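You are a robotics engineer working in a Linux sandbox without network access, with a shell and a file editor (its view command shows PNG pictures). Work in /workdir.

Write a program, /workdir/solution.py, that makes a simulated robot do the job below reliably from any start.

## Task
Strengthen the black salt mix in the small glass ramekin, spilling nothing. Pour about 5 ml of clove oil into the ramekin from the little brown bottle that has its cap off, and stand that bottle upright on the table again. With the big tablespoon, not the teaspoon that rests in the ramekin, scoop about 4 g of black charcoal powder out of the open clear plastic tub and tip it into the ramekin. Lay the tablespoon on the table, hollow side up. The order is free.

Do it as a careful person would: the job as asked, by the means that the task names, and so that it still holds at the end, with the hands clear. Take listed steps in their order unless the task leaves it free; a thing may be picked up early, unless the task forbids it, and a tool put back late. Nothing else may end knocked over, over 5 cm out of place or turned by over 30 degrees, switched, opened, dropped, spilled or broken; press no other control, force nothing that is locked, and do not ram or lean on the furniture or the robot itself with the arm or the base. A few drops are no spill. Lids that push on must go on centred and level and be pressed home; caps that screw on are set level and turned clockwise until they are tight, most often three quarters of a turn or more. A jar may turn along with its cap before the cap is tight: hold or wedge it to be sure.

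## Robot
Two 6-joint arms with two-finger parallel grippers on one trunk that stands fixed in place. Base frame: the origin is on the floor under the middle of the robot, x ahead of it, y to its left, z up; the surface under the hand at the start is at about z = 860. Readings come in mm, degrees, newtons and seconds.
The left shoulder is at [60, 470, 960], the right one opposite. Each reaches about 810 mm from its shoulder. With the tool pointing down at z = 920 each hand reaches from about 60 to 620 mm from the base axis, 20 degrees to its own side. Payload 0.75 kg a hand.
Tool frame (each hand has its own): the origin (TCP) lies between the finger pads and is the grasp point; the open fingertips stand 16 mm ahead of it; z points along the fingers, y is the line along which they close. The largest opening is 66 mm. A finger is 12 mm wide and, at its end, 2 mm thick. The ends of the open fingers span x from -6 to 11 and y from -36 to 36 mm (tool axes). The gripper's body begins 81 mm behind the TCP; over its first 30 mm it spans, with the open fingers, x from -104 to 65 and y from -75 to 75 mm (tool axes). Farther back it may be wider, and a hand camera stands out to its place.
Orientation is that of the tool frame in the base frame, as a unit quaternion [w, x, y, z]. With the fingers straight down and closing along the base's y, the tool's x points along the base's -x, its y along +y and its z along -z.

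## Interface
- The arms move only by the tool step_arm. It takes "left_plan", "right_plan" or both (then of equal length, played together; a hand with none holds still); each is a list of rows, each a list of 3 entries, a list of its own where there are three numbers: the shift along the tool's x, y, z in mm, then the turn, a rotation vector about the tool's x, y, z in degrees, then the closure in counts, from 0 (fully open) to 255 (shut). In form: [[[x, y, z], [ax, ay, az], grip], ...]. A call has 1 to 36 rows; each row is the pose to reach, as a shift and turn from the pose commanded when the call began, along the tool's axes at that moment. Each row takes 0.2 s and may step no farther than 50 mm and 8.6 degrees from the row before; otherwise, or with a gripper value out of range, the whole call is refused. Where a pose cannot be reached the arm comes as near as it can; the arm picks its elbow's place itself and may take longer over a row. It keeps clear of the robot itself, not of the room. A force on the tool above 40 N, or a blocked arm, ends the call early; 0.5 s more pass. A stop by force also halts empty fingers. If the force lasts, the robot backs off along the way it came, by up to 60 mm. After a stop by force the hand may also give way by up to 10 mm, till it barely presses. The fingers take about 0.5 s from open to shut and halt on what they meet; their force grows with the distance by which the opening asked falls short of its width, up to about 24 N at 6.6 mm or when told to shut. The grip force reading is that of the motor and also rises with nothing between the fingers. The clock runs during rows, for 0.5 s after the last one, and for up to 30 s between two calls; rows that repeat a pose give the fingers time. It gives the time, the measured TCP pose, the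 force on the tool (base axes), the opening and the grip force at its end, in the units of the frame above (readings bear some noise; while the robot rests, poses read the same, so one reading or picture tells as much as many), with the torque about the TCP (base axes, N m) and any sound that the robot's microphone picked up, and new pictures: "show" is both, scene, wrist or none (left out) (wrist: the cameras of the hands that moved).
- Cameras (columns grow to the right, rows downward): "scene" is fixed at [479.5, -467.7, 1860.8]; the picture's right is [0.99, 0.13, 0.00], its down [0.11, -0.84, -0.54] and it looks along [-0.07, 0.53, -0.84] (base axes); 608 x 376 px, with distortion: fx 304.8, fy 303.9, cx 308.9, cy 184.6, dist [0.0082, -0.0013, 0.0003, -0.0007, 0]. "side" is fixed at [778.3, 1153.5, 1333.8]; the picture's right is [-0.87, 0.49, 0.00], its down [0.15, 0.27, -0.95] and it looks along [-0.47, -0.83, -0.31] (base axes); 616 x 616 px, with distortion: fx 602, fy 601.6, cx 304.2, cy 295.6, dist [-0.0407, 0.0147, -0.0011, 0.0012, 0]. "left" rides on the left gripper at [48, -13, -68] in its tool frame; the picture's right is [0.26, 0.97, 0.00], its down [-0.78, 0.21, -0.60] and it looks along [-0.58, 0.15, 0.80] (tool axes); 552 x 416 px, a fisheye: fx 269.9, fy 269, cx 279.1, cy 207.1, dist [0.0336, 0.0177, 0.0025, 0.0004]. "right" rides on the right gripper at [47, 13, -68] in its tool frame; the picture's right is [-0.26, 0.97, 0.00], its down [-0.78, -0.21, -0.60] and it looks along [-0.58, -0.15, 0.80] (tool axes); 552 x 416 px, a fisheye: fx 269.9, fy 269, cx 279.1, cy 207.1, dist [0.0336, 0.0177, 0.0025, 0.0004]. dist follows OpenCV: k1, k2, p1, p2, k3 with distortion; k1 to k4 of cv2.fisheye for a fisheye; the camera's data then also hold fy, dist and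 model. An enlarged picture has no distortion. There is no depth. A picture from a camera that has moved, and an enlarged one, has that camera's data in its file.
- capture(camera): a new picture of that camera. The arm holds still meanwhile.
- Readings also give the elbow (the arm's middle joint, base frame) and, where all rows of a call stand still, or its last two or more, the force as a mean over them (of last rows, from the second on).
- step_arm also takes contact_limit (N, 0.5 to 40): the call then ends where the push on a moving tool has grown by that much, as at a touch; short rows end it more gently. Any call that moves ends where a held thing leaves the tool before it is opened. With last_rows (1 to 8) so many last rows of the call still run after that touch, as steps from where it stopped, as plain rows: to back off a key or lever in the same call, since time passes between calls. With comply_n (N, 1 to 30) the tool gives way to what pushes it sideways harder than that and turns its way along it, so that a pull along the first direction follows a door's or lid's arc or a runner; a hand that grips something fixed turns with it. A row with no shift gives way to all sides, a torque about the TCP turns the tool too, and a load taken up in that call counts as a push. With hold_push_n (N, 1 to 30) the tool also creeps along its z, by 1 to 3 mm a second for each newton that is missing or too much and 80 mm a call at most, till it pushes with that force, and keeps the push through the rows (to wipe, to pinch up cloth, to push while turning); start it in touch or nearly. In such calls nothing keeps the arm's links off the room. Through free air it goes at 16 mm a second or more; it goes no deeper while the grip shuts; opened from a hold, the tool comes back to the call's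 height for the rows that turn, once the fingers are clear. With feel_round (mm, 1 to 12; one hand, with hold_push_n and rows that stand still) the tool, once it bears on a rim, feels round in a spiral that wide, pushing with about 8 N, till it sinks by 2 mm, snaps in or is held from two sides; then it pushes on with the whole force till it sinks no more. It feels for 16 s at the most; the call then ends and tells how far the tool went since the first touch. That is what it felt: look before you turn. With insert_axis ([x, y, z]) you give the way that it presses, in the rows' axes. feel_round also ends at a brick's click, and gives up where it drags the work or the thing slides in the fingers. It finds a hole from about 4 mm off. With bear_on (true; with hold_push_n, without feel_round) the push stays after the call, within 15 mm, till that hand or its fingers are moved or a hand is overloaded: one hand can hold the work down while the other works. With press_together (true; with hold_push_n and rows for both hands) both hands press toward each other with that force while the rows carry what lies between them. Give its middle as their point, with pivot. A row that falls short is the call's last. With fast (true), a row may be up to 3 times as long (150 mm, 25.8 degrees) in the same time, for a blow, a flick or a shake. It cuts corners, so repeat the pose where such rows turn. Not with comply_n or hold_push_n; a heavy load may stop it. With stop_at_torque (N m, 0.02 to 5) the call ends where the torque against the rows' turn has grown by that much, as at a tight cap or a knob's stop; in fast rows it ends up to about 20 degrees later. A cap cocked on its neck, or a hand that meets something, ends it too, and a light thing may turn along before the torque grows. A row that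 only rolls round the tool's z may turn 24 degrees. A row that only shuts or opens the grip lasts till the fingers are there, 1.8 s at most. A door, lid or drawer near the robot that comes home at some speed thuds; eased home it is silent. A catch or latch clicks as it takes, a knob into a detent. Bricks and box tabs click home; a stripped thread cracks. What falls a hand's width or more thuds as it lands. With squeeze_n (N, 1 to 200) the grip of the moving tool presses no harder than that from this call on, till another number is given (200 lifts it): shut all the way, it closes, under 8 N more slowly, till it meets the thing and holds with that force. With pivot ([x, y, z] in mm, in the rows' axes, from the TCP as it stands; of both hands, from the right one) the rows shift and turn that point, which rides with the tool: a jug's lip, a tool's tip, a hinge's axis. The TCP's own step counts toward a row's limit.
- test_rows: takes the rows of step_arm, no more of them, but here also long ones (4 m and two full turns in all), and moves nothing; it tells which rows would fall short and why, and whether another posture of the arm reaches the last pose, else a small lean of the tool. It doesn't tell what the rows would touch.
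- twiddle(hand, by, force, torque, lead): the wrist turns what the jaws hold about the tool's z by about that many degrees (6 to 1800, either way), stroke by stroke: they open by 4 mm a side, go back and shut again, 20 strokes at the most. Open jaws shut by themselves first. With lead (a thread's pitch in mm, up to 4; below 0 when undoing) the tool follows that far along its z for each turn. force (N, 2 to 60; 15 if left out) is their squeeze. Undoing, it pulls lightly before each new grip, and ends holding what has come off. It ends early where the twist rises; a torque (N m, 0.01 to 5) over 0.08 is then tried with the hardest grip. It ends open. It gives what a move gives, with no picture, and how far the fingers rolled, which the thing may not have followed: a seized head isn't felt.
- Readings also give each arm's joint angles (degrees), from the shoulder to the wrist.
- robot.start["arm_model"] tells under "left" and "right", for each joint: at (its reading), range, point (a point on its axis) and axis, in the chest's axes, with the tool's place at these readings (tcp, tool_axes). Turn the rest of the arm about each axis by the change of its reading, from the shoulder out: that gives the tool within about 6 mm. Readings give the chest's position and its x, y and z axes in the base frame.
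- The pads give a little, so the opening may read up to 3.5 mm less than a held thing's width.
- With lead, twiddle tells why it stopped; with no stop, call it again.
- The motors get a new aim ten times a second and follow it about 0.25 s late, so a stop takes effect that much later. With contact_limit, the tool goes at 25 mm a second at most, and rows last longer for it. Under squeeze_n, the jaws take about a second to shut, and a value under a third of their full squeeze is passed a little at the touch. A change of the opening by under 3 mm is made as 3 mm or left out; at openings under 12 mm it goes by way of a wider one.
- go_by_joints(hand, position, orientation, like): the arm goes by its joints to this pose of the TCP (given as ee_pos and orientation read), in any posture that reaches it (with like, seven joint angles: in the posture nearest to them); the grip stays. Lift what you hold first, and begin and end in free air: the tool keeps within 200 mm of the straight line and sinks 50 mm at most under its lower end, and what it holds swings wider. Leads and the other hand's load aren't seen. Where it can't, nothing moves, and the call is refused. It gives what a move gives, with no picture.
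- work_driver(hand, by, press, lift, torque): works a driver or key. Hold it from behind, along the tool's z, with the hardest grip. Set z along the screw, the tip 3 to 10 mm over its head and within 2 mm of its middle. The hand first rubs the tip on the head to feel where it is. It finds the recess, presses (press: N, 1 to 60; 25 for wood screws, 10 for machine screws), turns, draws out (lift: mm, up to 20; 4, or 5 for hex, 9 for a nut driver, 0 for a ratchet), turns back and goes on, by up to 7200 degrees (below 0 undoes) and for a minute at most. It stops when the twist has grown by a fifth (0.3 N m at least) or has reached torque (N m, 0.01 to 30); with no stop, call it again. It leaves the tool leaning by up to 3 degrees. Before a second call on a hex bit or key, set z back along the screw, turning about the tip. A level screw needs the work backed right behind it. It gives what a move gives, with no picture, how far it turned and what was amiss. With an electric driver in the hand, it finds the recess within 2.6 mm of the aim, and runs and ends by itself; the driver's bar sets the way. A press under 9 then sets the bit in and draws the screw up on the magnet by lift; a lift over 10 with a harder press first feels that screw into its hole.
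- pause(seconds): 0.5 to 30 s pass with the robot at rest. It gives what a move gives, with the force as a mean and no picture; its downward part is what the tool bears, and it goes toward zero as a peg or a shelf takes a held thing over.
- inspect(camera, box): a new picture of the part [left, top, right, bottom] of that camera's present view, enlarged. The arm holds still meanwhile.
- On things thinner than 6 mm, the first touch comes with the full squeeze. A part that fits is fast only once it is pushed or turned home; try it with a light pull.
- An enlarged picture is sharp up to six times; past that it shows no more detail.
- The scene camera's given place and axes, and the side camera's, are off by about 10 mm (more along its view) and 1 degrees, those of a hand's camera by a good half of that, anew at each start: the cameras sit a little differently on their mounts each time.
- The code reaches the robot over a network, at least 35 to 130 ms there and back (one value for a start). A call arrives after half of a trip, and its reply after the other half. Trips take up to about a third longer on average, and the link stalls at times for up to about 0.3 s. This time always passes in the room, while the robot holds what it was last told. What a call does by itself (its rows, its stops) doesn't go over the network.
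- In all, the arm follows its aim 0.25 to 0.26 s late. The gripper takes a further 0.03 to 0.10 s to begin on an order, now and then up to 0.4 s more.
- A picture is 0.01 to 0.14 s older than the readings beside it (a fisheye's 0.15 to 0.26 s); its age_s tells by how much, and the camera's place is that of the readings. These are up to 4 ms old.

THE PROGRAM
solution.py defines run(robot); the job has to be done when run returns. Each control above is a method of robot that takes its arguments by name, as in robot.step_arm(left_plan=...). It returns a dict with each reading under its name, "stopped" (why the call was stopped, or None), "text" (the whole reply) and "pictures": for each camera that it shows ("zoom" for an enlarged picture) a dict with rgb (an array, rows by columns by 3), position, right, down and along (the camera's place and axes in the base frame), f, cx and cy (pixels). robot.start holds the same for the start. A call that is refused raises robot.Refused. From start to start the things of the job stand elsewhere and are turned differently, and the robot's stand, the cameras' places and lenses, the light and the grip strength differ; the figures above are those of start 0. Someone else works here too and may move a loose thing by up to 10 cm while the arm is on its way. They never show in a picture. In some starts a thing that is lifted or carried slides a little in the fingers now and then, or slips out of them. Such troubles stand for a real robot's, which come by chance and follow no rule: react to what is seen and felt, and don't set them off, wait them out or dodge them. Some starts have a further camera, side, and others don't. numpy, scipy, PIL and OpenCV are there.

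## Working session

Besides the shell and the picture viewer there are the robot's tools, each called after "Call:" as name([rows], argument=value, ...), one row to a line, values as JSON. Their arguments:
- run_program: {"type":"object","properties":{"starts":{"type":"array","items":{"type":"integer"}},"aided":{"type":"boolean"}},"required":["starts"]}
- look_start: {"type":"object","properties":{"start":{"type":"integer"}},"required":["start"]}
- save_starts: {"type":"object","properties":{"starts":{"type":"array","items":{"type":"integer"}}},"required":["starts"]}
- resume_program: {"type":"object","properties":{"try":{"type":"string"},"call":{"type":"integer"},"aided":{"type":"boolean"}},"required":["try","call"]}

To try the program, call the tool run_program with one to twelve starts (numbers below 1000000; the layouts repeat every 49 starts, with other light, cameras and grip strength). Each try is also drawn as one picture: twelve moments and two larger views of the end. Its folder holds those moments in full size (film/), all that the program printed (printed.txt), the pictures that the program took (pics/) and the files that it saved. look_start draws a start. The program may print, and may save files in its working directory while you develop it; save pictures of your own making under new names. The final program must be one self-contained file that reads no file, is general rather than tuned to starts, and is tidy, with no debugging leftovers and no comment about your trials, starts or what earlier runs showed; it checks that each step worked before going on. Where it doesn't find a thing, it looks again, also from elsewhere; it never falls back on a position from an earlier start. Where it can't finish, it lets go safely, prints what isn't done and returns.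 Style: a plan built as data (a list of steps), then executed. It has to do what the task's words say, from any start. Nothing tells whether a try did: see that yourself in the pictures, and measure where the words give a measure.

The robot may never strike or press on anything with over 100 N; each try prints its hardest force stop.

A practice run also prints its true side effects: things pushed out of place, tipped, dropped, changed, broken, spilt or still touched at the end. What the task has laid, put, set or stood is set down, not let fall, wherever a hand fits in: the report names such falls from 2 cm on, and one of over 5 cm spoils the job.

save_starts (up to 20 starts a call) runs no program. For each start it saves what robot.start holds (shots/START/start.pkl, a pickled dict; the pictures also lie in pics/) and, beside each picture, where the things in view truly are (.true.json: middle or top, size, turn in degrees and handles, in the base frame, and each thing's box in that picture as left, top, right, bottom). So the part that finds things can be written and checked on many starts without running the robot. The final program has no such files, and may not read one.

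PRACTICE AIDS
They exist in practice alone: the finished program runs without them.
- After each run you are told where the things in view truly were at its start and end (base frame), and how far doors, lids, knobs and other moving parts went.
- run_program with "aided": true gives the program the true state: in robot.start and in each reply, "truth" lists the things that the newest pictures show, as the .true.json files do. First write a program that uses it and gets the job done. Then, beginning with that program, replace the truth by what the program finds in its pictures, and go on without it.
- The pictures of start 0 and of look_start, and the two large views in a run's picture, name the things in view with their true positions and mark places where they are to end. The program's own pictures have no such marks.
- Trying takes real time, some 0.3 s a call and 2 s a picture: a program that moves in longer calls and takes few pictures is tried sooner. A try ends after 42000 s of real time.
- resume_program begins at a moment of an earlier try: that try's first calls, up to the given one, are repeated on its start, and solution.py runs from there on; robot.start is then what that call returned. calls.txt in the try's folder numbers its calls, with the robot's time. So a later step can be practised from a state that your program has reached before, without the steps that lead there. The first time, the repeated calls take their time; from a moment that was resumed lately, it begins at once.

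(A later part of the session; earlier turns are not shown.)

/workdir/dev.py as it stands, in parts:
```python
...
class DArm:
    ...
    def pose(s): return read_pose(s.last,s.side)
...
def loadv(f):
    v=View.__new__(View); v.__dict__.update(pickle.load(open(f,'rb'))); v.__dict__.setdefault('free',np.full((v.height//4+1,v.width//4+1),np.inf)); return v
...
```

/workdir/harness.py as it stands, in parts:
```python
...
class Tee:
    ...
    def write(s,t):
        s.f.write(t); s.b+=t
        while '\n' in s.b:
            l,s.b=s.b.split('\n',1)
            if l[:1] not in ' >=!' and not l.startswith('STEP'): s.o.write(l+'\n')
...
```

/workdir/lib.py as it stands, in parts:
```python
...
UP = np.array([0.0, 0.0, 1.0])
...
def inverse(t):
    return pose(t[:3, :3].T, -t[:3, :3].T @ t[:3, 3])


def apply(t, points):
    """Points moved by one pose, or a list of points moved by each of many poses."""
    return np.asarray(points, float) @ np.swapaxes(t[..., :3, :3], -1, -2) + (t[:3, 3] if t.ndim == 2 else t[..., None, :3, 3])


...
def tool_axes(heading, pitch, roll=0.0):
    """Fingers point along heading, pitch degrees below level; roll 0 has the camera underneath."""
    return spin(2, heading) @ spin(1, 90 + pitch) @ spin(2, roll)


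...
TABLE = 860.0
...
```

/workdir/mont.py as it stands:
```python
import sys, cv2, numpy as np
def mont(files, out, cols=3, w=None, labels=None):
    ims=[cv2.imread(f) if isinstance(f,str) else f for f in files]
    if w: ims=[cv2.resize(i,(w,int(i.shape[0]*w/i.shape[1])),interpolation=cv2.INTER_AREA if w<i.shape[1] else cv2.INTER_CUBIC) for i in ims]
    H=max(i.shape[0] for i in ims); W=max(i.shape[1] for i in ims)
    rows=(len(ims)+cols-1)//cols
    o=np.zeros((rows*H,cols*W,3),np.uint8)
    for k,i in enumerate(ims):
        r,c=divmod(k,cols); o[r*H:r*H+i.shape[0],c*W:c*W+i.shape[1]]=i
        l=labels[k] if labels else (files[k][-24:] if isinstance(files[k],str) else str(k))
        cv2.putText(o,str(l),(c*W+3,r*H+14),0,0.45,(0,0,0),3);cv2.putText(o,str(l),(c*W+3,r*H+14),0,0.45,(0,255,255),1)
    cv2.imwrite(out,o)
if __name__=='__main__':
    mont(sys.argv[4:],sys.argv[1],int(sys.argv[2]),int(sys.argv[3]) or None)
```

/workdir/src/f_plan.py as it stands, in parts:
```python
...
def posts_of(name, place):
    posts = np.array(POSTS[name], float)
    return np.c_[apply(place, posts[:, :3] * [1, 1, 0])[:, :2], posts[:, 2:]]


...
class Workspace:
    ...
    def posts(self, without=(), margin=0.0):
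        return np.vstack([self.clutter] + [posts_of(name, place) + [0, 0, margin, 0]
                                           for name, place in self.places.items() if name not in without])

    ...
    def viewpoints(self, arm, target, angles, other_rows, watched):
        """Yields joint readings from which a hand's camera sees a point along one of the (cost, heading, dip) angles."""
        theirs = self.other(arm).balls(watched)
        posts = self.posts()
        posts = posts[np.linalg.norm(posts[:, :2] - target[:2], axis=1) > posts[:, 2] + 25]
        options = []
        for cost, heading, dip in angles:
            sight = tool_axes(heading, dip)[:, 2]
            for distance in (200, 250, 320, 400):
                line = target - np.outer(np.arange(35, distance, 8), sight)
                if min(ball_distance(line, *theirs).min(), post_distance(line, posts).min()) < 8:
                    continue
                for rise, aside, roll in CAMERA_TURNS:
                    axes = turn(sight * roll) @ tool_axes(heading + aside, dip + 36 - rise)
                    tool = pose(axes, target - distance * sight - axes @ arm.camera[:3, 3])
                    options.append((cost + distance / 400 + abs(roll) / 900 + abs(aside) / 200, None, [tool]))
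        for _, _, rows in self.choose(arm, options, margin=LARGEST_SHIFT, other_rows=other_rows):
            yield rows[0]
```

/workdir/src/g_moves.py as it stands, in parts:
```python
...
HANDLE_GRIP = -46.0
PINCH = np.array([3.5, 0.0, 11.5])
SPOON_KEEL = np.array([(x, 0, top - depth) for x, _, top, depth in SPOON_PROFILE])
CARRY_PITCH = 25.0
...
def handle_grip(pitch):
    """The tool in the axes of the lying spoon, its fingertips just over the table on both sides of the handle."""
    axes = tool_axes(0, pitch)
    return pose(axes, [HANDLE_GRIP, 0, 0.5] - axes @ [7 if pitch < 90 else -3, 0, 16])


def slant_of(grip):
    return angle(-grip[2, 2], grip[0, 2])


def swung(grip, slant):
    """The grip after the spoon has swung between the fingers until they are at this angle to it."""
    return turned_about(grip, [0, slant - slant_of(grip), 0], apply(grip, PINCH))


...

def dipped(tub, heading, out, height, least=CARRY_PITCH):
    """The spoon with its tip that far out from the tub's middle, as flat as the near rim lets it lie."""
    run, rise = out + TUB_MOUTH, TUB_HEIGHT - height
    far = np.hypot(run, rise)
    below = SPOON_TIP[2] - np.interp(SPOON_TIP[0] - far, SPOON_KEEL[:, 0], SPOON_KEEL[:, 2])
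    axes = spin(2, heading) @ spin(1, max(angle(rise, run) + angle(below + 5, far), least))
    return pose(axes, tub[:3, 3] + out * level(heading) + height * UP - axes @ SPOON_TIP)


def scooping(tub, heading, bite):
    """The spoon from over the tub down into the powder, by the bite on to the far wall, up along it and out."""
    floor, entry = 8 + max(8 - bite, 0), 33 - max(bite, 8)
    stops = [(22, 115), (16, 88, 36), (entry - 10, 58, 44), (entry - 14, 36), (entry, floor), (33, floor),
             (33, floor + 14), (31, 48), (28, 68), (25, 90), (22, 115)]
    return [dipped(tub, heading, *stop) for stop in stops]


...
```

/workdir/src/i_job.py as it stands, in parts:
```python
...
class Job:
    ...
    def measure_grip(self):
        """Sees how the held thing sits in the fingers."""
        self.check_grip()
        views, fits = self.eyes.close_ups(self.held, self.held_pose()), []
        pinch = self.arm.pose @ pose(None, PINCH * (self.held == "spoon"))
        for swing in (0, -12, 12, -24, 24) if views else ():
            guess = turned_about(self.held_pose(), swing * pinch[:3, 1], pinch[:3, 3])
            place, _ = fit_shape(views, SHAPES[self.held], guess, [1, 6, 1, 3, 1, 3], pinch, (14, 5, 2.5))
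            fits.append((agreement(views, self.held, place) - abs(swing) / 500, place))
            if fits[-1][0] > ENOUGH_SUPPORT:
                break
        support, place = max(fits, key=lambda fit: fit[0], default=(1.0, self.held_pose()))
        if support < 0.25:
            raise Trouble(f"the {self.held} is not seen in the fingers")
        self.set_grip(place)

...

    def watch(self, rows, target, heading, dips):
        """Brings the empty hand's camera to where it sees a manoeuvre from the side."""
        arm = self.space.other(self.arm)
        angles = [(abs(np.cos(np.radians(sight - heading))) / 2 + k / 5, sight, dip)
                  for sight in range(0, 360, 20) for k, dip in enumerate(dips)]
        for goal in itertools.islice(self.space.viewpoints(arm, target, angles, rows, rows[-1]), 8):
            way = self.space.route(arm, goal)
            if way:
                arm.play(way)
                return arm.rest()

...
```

View /workdir/runs/021_start22/film.png

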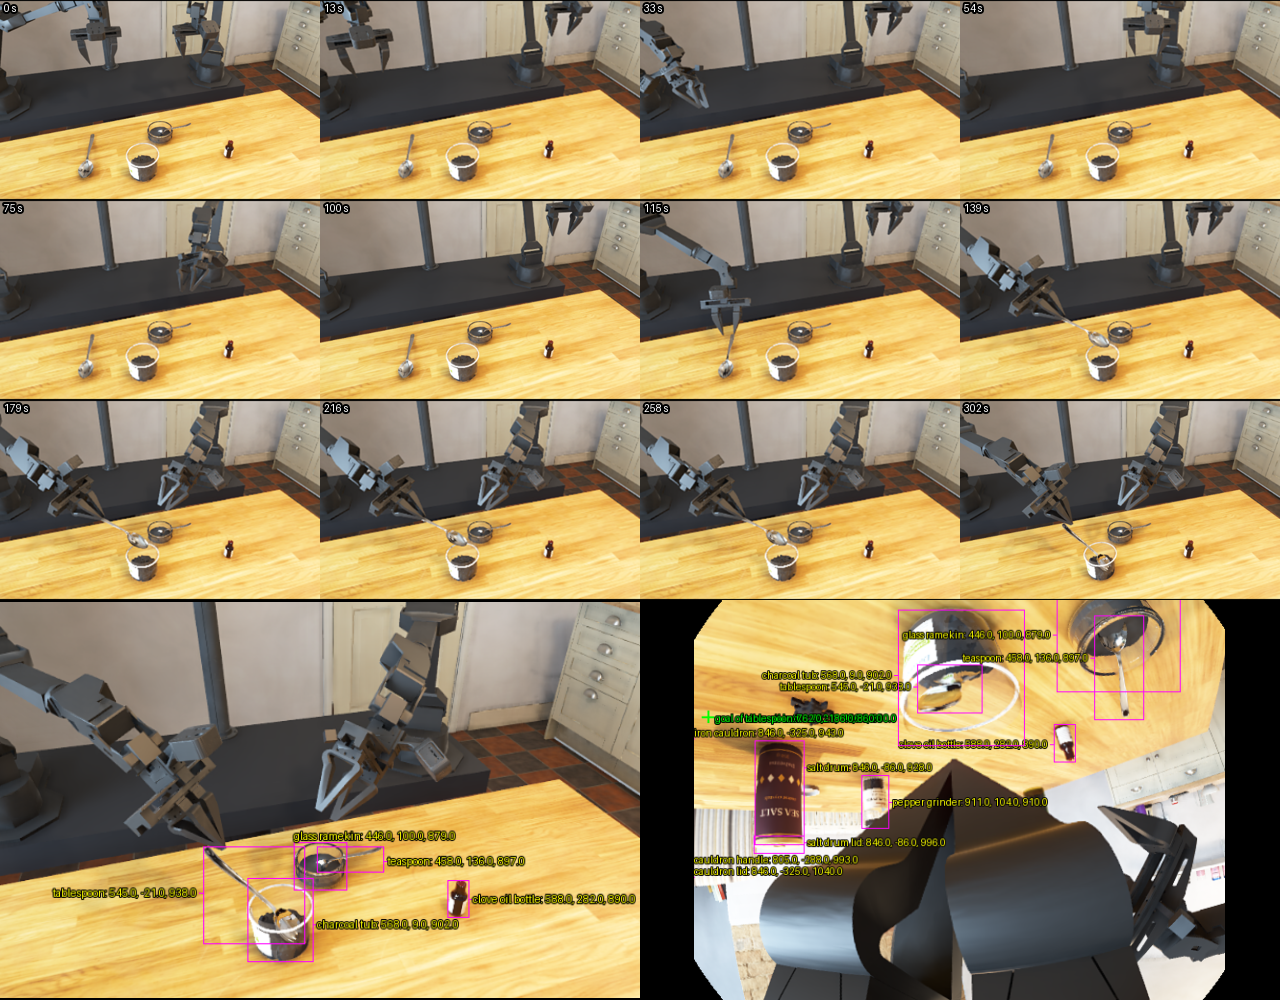

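```bash
cd /workdir && cat > t.py <<'E'
from harness import *
from mont import mont
ims=[];lab=[]
for s in (6,17,30,22,25,4):
    for f in sorted(glob.glob(f'runs/021_start{s}/w*.view')):
        v=loadv(f)
        if v.info['bite'] and (v.info['dump'] or s==4):
            im=v.rgb[...,::-1]; h,w=im.shape[:2]; im=im[:,(w-h)//2:(w+h)//2] if w>h else im
            ims.append(im.copy()); lab.append(f"{s} {f[-9:-5]} b{v.info['bite']}")
mont(ims,'v/a.jpg',6,260,lab)
E
python t.py
```

```text
(no output)
```

View /workdir/v/a.jpg

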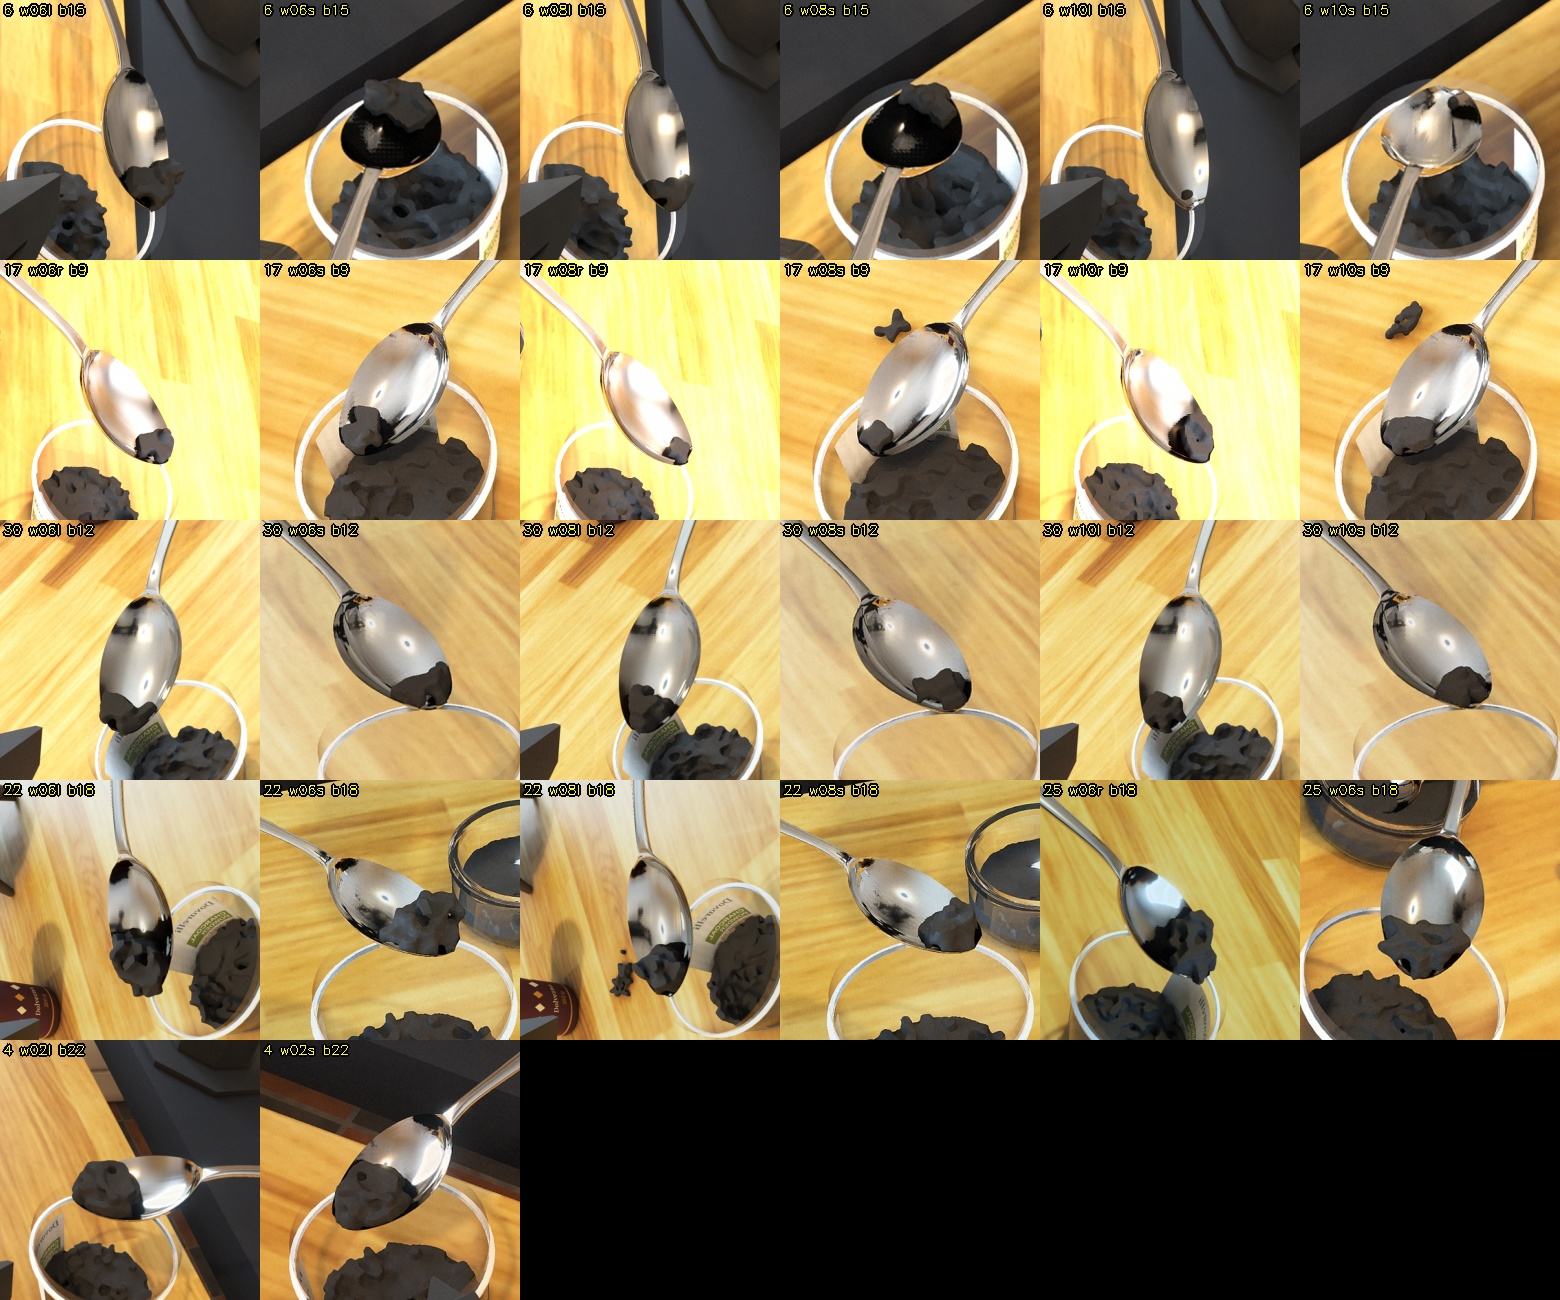

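```bash
cd /workdir
python mont.py v/a.jpg 8 200 $(for s in 8 5 26; do for c in r l s; do ls runs/020_start$s/p0[1-8]$c.png; done; done)
```

```text
(no output)
```

View /workdir/v/a.jpg

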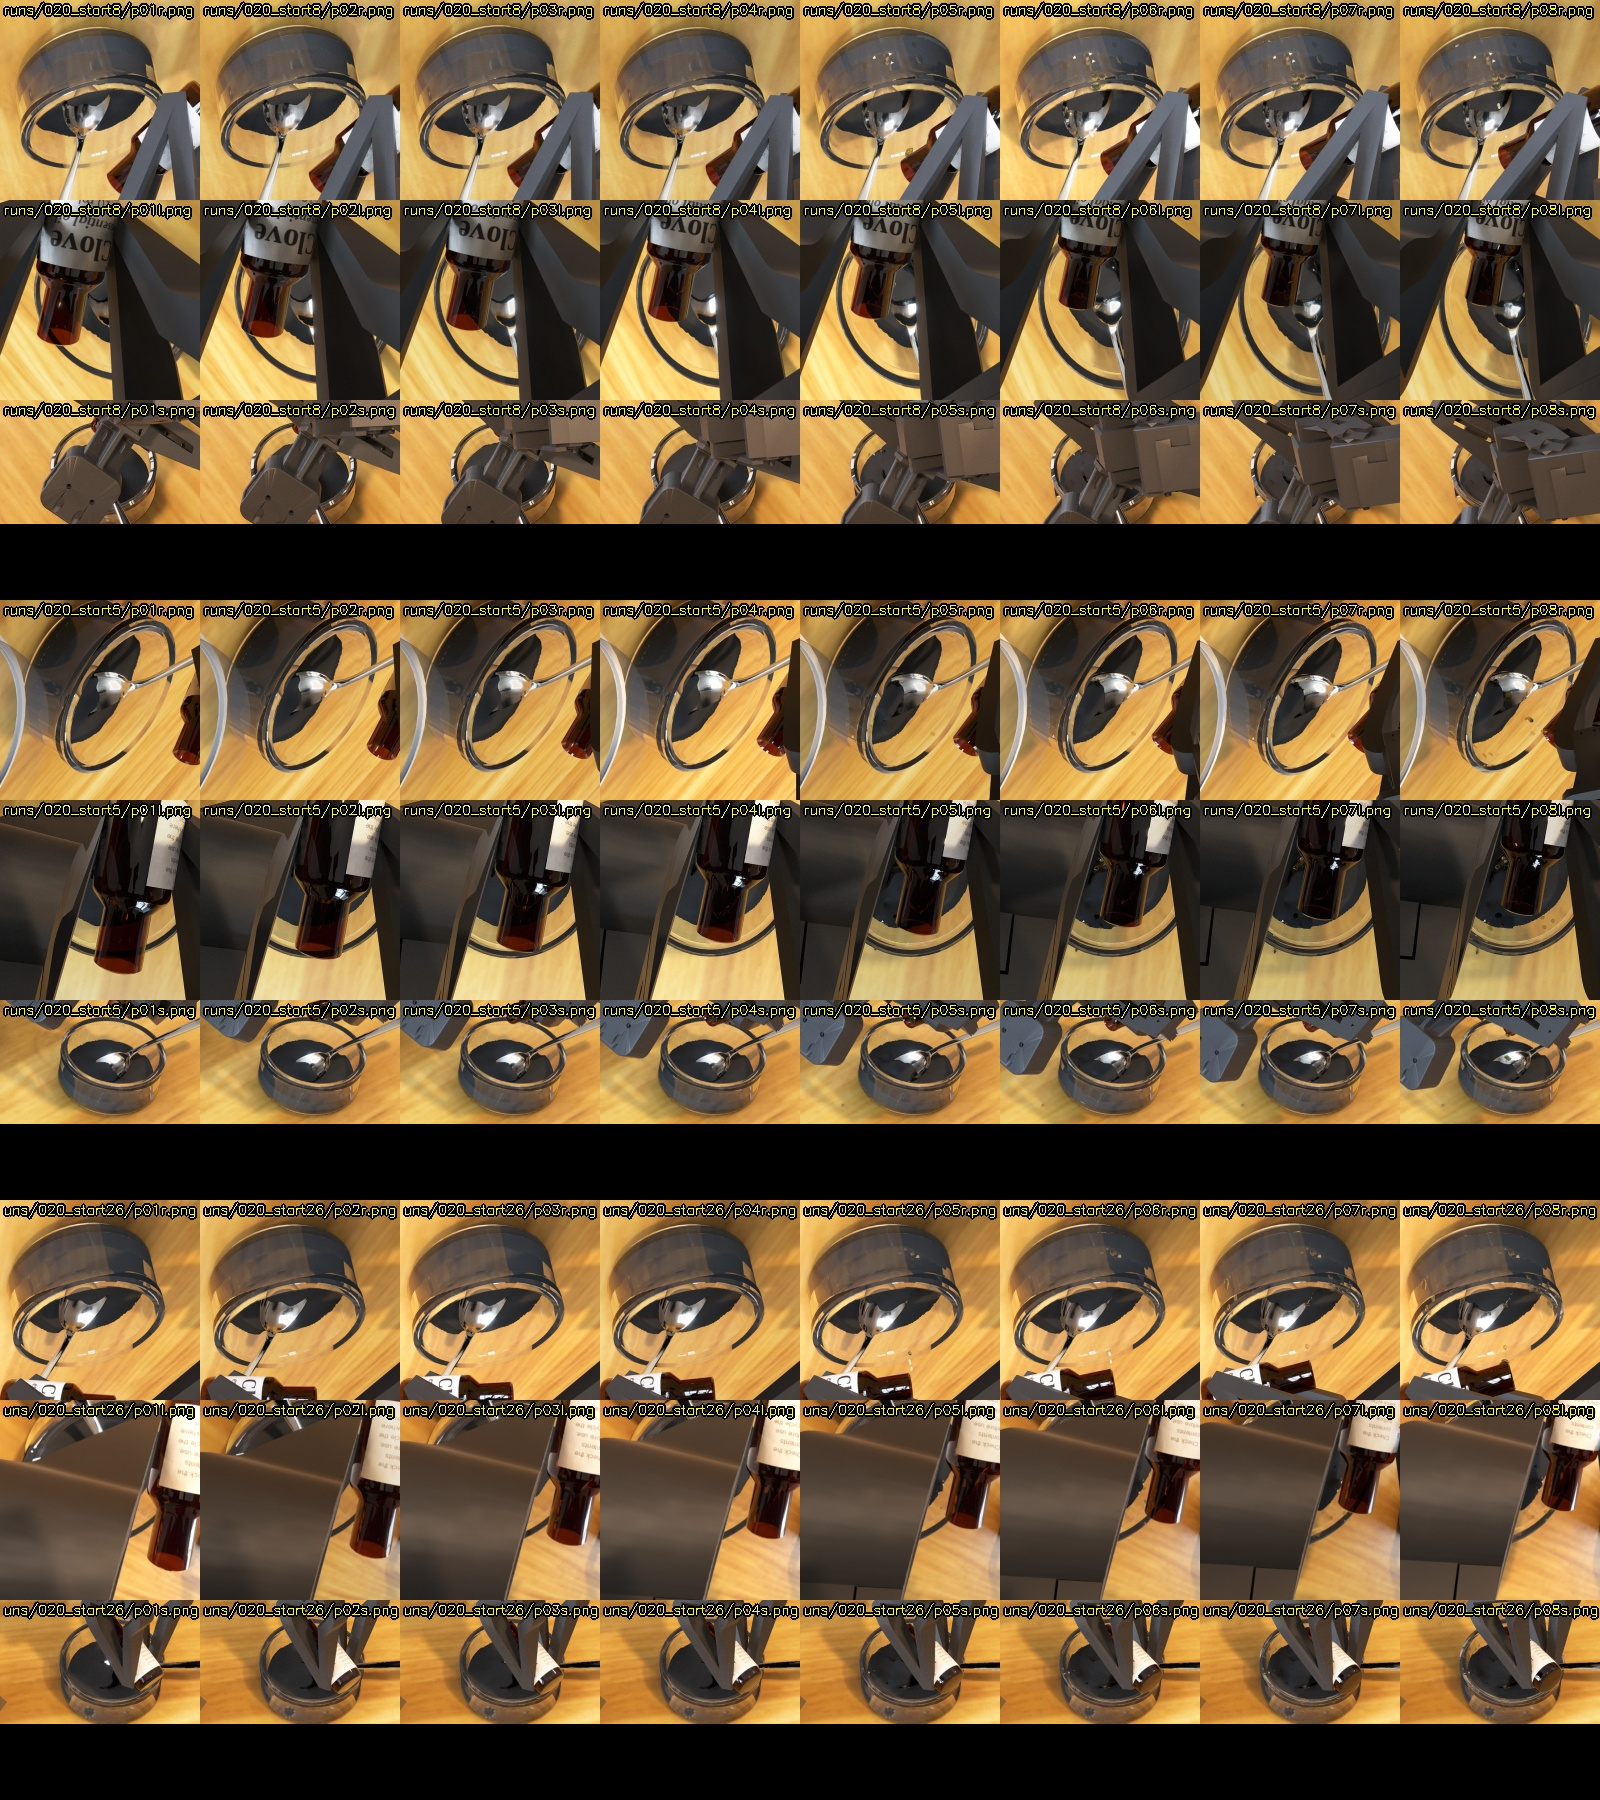

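```bash
cd /workdir && grep -n "STEP lay_spoon" -A60 runs/021_start30/out.txt | cut -c1-210; echo; tail -22 runs/021_start12/out.txt | cut -c1-150; for s in 0 2; do tail -9 runs/021_start$s/out.txt | cut -c1-150; done
```

```text
92:STEP lay_spoon call 258 t 313.7
93-   fit 44 call 261 spoon srl 0.58 at [ 474.8 -293.9  998.4] d [ 0.3  0.2 -0.2] [-0.  -0.2  0.2]
94-= manoeuvre (array([[   0.17,   -0.98,    0.  ,  600.  ],       [   0.98,    0.17,    0.  , -320.  ],       [   0.  ,    0.  ,    1.  ,  860.  ],       [   0.  ,    0.  ,    0.  ,    1.  ]]), 42) call 263
95-   fit 45 call 266 tub s 0.67 at [ 453.1 -220.9  860. ] d [-0.  0.  0.] [0. 0. 0.]
96-   fit 46 call 267 ramekin s 0.54 at [500.6 -59.5 860. ] d [0. 0. 0.] [0. 0. 0.]
97-   fit 47 call 268 bottle s 0.65 at [432.2 185.6 860. ] d [0. 0. 0.] [0. 0. 0.]
98-= missing [] call 268
99-   ease right [-0.4  0.7 -0.1] F [ 3.2  0.7 -1.5]
100-   open right 0 {'squeeze_n': 3.0} 11.3 4.2 [ 594.3 -350.6  967.5]
101-   open right 28 {'squeeze_n': 200} 28.1 0.1 [ 590.  -378.2  881.6]
102-   fit 48 call 278 spoon sr 0.48 at [ 599.  -323.9  860. ] d [-4.   0.3 -0. ] [0. 0. 1.]
103-    12:49:19
104-STEP take_bottle call 278 t 342.9
105-   open left 56 {} 55.9 0.1 [ 269.2  466.4 1140.5]
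106-= manoeuvre (261, 40) call 281
107-   fit 49 call 284 tub s 0.67 at [ 453.1 -220.9  860. ] d [ 0. -0.  0.] [0. 0. 0.]
108-   fit 50 call 285 ramekin s 0.54 at [500.6 -59.5 860. ] d [0. 0. 0.] [0. 0. 0.]
109-   fit 51 call 286 bottle l 0.54 at [432.9 183.5 860. ] d [ 0.7 -2.2  0. ] [0. 0. 0.]
110-   fit 52 call 287 spoon s 0.37 at [ 599.2 -326.   860. ] d [-2.1 -0.6  0. ] [0.  0.  0.2]
111-= missing ['spoon'] call 287
112-> search [['spoon']] call 287
113-   cand spoon [(463, -171, 0.24), (412, -234, 0.22), (862, -285, 0.15), (877, -378, 0.14), (457, -315, 0.14), (499, -258, 0.14)]
114-   fit 53 call 295 spoon srl 0.17 at [ 465.  -171.6  860. ] d [-0.4  2.   0. ] [ 0.   0.  -0.5]
115-   fit 54 call 298 spoon srl 0.13 at [ 457.8 -315.7  860. ] d [-0.9 -0.5  0. ] [ 0.   0.  -1.9]
116-   fit 55 call 301 spoon srl 0.14 at [ 500.1 -259.1  860. ] d [-1.3  0.9  0. ] [0.  0.  2.5]
117-   fit 56 call 303 spoon sl 0.21 at [ 613.2 -225.   860. ] d [ 3.1 -2.7  0. ] [ 0.   0.  -1.5]
118-   fit 57 call 306 spoon srl 0.17 at [ 512.2 -222.7  860. ] d [-1.4  0.1 -0. ] [ 0.   0.  -2.3]
119-   cand spoon [(415, -237, 0.31), (466, -174, 0.24), (268, -192, 0.21), (868, -606, 0.21), (874, -513, 0.19), (271, -231, 0.19)]
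120-   fit 58 call 318 spoon srl 0.15 at [ 466.6 -172.8  860. ] d [-1.4  0.1  0. ] [0.  0.  0.4]
121-   fit 59 call 320 spoon sl 0.09 at [ 267.4 -192.9  860. ] d [0.3 1.  0. ] [ 0.   0.  -0.2]
122-   fit 60 call 321 spoon s 0.10 at [ 264.  -229.2  860. ] d [ 6.5 -3.2  0. ] [0.  0.  0.2]
123-   fit 61 call 323 spoon sr 0.26 at [ 605.8 -320.8  860. ] d [-2.6  4.3  0. ] [ 0.   0.  -0.1]
124-   fit 62 call 324 spoon l 0.17 at [846.2 359.6 860. ] d [-7.4  0.1  0. ] [0.  0.  1.5]
125-   cand spoon [(601, -324, 0.4), (415, -237, 0.32), (466, -171, 0.2), (844, 366, 0.17), (838, 318, 0.16), (874, -507, 0.16)]
126-   fit 63 call 334 spoon s 0.38 at [ 598.8 -329.   860. ] d [-5.3  1.3 -0. ] [0.  0.  0.6]
127-   fit 64 call 336 spoon sr 0.19 at [ 475.6 -171.8  860. ] d [-3.5  9.   0. ] [ 0.   0.  -3.8]
128-   fit 65 call 337 spoon l 0.16 at [842.9 367.9 860. ] d [1.1 1.9 0. ] [ 0.   0.  -4.6]
129-   fit 66 call 338 spoon l 0.14 at [829.4 315.3 860. ] d [-3.2 -8.4 -0. ] [ 0.   0.  -3.3]
130-   fit 67 call 339 spoon s 0.27 at [ 615.3 -196.   860. ] d [-17.1   0.5   0. ] [0.  0.  0.1]
131-   cand spoon [(598, -324, 0.52), (415, -234, 0.27), (469, -171, 0.2), (844, 366, 0.17), (838, 318, 0.16), (610, -186, 0.16)]
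132-   fit 68 call 350 spoon sr 0.52 at [ 599.1 -325.8  860. ] d [-1.6 -1.4  0. ] [0.  0.  0.8]
133-= manoeuvre (225, 40) call 352
134-   fit 69 call 355 tub s 0.67 at [ 453.1 -220.9  860. ] d [-0. -0.  0.] [0. 0. 0.]
135-   fit 70 call 356 ramekin s 0.54 at [500.6 -59.5 860. ] d [0. 0. 0.] [0. 0. 0.]
136-   fit 71 call 357 bottle l 0.67 at [432.8 185.2 860. ] d [-0.1  1.7  0. ] [0. 0. 0.]
137-   fit 72 call 358 spoon s 0.38 at [ 599.3 -326.2  860. ] d [-0.4 -0.3  0. ] [0.  0.  0.4]
138-= missing ['spoon'] call 358
139-> search [['spoon']] call 358
140-   cand spoon [(469, -174, 0.25), (403, -231, 0.23), (391, 135, 0.23), (493, -3, 0.2), (331, 153, 0.16), (502, -255, 0.16)]
141-   fit 73 call 366 spoon srl 0.16 at [ 465.2 -169.   860. ] d [-3.2 -5.4  0. ] [ 0.   0.  -2.6]
142-   fit 74 call 369 spoon srl 0.17 at [ 401.1 -218.   860. ] d [-5.4 12.   0. ] [ 0.  0. -0.]
143-   fit 75 call 370 spoon l 0.29 at [386.  137.8 860. ] d [-0.8  5.7  0. ] [ 0.   0.  -0.4]
144-   fit 76 call 373 spoon srl 0.18 at [491.1  -3.6 860. ] d [ 0.8 -1.9  0. ] [0.  0.  0.6]
145-   fit 77 call 375 spoon sl 0.13 at [325.3 160.4 860. ] d [-6.2  7.   0. ] [ 0.   0.  -3.2]
146-   cand spoon [(415, -237, 0.31), (466, -174, 0.25), (868, -606, 0.2), (268, -192, 0.2), (781, -522, 0.19), (874, -516, 0.19)]
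147-   fit 78 call 387 spoon srl 0.15 at [ 466.8 -172.6  860. ] d [-1.6  0.3  0. ] [0. 0. 0.]
148-   fit 79 call 389 spoon sl 0.09 at [ 268.9 -191.7  860. ] d [-0.8 -0.6  0. ] [ 0.   0.  -0.9]
149-   fit 80 call 390 spoon s 0.17 at [ 778.7 -521.2  860. ] d [-0.7 -2.4  0. ] [0.  0.  2.7]
150-   fit 81 call 391 spoon s 0.09 at [ 264.5 -230.8  860. ] d [ 6.3 -1.5  0. ] [0.  0.  1.3]
151-   fit 82 call 393 spoon sr 0.25 at [ 606.  -320.8  860. ] d [0.7 4.  0. ] [ 0.   0.  -3.8]
152-   cand spoon [(598, -327, 0.39), (415, -237, 0.31), (466, -174, 0.23), (844, 366, 0.17), (835, 318, 0.16), (610, -213, 0.15)]

   fit 13 call 104 bottle s 0.67 at [488.4 355.9 860. ] d [0. 0. 0.] [0. 0. 0.]
= missing [] call 104
   fit 14 call 107 spoon srl 0.53 at [572.2 -44.5 996.8] d [ 0.5 -0.2 -1.3] [ 1.6 -0.2  0.1]
   fit 15 call 115 spoon srl 0.52 at [ 575.1  -44.7 1002.4] d [ 0.9  0.6 -0.3] [1.1 0.  0.1]
   dig 0 8 call 117 12:43:55
= manoeuvre (array([616.02,  16.26, 860.  ]), 84.0, 60, 25, 125, 8) call 117
   ease right [ 1.6 -1.1 -3.1] F [-8.9 -4.3 -4.5]
   fit 16 call 130 spoon srl 0.53 at [572.9 -42.7 997.6] d [-0.5  0.1  0. ] [ 0.2  0.2 -0.1]
   fit 17 call 135 tub srl 0.58 at [616.   16.4 860. ] d [-0.1  0.1  0. ] [0. 0. 0.]
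   fit 18 call 136 ramekin s 0.58 at [551.9 135.4 860. ] d [ 0. -0.  0.] [0. 0. 0.]
   fit 19 call 137 bottle s 0.68 at [488.3 356.  860. ] d [-0.1  0.1  0. ] [0. 0. 0.]
= missing [] call 137
   fit 20 call 143 spoon srl 0.54 at [ 573.2  -43.6 1001. ] d [ 1.5 -0.1 -0.7] [ 1.2 -1.6  0.6]
   dig 1 8 call 145 12:45:07
= manoeuvre (array([616.02,  16.26, 860.  ]), 84.0, 60, 25, 125, 8) call 145
   ease right [-0.1 -0.5 -0.7] F [-0.9  0.8 -1.5]
   fit 21 call 158 spoon srl 0.52 at [571.8 -44.8 994.5] d [-0.7  0.3  0.1] [0.5 0.1 0.1]
   fit 22 call 163 tub srl 0.58 at [616.   16.2 860. ] d [ 0.  -0.2  0. ] [0. 0. 0.]
   fit 23 call 164 ramekin s 0.58 at [551.9 135.4 860. ] d [-0. -0.  0.] [0. 0. 0.]
   fit 24 call 165 bottle s 0.67 at [488.4 355.9 860. ] d [ 0.1 -0.1  0. ] [0. 0. 0.]
= missing [] call 165
Could not digs: the right arm cannot reach a pose on its way
= manoeuvre (array([[   0.5 ,    0.87,    0.  ,  560.  ],       [  -0.87,    0.5 ,    0.  , -240.  ],       [   0.  ,    0.  ,    1.  ,  860.  ],     
   fit 10 call 89 tub s 0.70 at [419.2  23.4 860. ] d [-0.  0.  0.] [0. 0. 0.]
   fit 11 call 90 ramekin s 0.51 at [505.4 176.  860. ] d [0. 0. 0.] [0. 0. 0.]
   fit 12 call 91 bottle s 0.64 at [544.3 449.2 860. ] d [0. 0. 0.] [0. 0. 0.]
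= missing [] call 91
   ease right [-1.4 -0.3 -0.2] F [ 5.2  1.3 -1. ]
   open right 0 {'squeeze_n': 3.0} 11.1 3.7 [ 538.8 -205.   877.7]
   open right 28 {'squeeze_n': 200} 28.1 0.0 [ 539.5 -205.2  877.6]
Could not take_spoon: the spoon is not where it should be
   fit 11 call 97 tub s 0.67 at [ 376.4 -130.9  860. ] d [0. 0. 0.] [0. 0. 0.]
   fit 12 call 98 ramekin s 0.50 at [285.6  -2.7 860. ] d [0. 0. 0.] [0. 0. 0.]
   fit 13 call 99 bottle s 0.72 at [231.3 105.  860. ] d [-0.   0.2  0. ] [0. 0. 0.]
   fit 14 call 101 spoon sr 0.54 at [ 302.6 -289.5  860. ] d [ 5.4  0.7 -0. ] [0.  0.  0.4]
= missing [] call 101
   ease right [-1.7 -0.5 -1.5] F [-0.9  1.3 -1.8]
   fit 15 call 105 spoon sr 0.14 at [ 296.2 -306.4  860. ] d [ 3.2 17.8  0. ] [0.  0.  1.8]
! grasp_spoon the spoon is not where it should be
Could not take_spoon: the spoon is not where it should be
```

```bash
cd /workdir && python - <<'E'
def sub(f,a,b):
    s=open(f).read(); assert s.count(a)==1,(f,a,s.count(a)); open(f,'w').write(s.replace(a,b))
g='src/g_moves.py'; j='src/i_job.py'; p='src/f_plan.py'; h='src/h_eyes.py'; z='src/z_run.py'; e='src/e_vision.py'
sub(p,'''    return np.c_[apply(place, posts[:, :3] * [1, 1, 0])[:, :2], posts[:, 2:]]''','''    tops = apply(place, posts[:, [0, 1, 3]])
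    return np.c_[tops[:, :2], posts[:, 2], tops[:, 2] - TABLE]''')
sub(p,'np.arange(35, distance, 8)','np.arange(15, distance, 8)')
sub(g,'PINCH = np.array([3.5, 0.0, 11.5])\n','PINCH_DEPTH = 9.5\n')
sub(g,'''def swung(grip, slant):''','''def pinch_of(grip):
    """The point of the handle that the fingers bear on."""
    return np.array([np.interp(PINCH_DEPTH, apply(inverse(grip), SPOON_KEEL[:9])[:, 2], values) for values in SPOON_KEEL[:9].T]) + UP


def swung(grip, slant):''')
sub(g,'apply(grip, PINCH))','pinch_of(grip))')
sub(g,'''def dipped(tub, heading, out, height, least=CARRY_PITCH):''','''def dipped(tub, heading, out, height, least=CARRY_PITCH, margin=5.0):''')
sub(g,'below + 5, far','below + margin, far')
sub(g,'''def scooping(''','''def leaning(tub, heading):
    """The spoon as it stands in the tub by itself."""
    return dipped(tub, heading, 33, 6, margin=0)


def rests(tub, grip):
    return [(0, heading, [place @ grip for place in scooping(tub, heading, 6)[:5] + [leaning(tub, heading)]])
            for heading in range(-150, 151, 6)]


def scooping(''')
sub(g,'''def slant_of(grip):''','''def middle_grip(slant):
    """The tool in the spoon's axes, with the handle well inside the fingers' width."""
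    axes = tool_axes(0, slant)
    return pose(axes, [-52, 0, 4.4] - axes @ [1, 0, PINCH_DEPTH])


def slant_of(grip):''')
sub(j,'''        pinch = self.arm.pose @ pose(None, PINCH * (self.held == "spoon"))''','''        pinch = self.arm.pose''')
sub(j,'''    def watch(self, rows, target, heading, dips):''','''    def watch(self, rows, target, heading, dips, watched=-1):''')
sub(j,'rows, rows[-1]), 8)','rows, rows[watched]), 8)')
E
grep -n "PINCH" src/*.py; python - <<'E'
import os; os.system('sh build.sh')
from dev import *
for p in (42,54,66,78,90,114,126,138):
    g=handle_grip(p); print(p,pinch_of(g),apply(inverse(g),pinch_of(g)))
g=middle_grip(-10); print(pinch_of(g),apply(inverse(g),pinch_of(g)))
E
```

```text
src/g_moves.py:10:PINCH_DEPTH = 9.5
src/g_moves.py:61:    return pose(axes, [-52, 0, 4.4] - axes @ [1, 0, PINCH_DEPTH])
src/g_moves.py:70:    return np.array([np.interp(PINCH_DEPTH, apply(inverse(grip), SPOON_KEEL[:9])[:, 2], values) for values in SPOON_KEEL[:9].T]) + UP
42 [-52.26   0.     4.27] [8.39 0.   8.83]
54 [-53.55   0.     4.05] [11.03  0.    8.69]
66 [-57.54   0.     3.48] [16.33  0.    8.59]
78 [-77.71   0.     1.4 ] [37.83  0.    8.52]
90 [17.  0. 16.] [-66.    0.    0.5]
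114 [17.  0. 16.] [-54.25   0.   -23.78]
126 [17.  0. 16.] [-44.86   0.   -33.57]
138 [17.  0. 16.] [-33.64   0.   -41.19]
[-51.81   0.     4.34] [1.09 0.   9.67]
```

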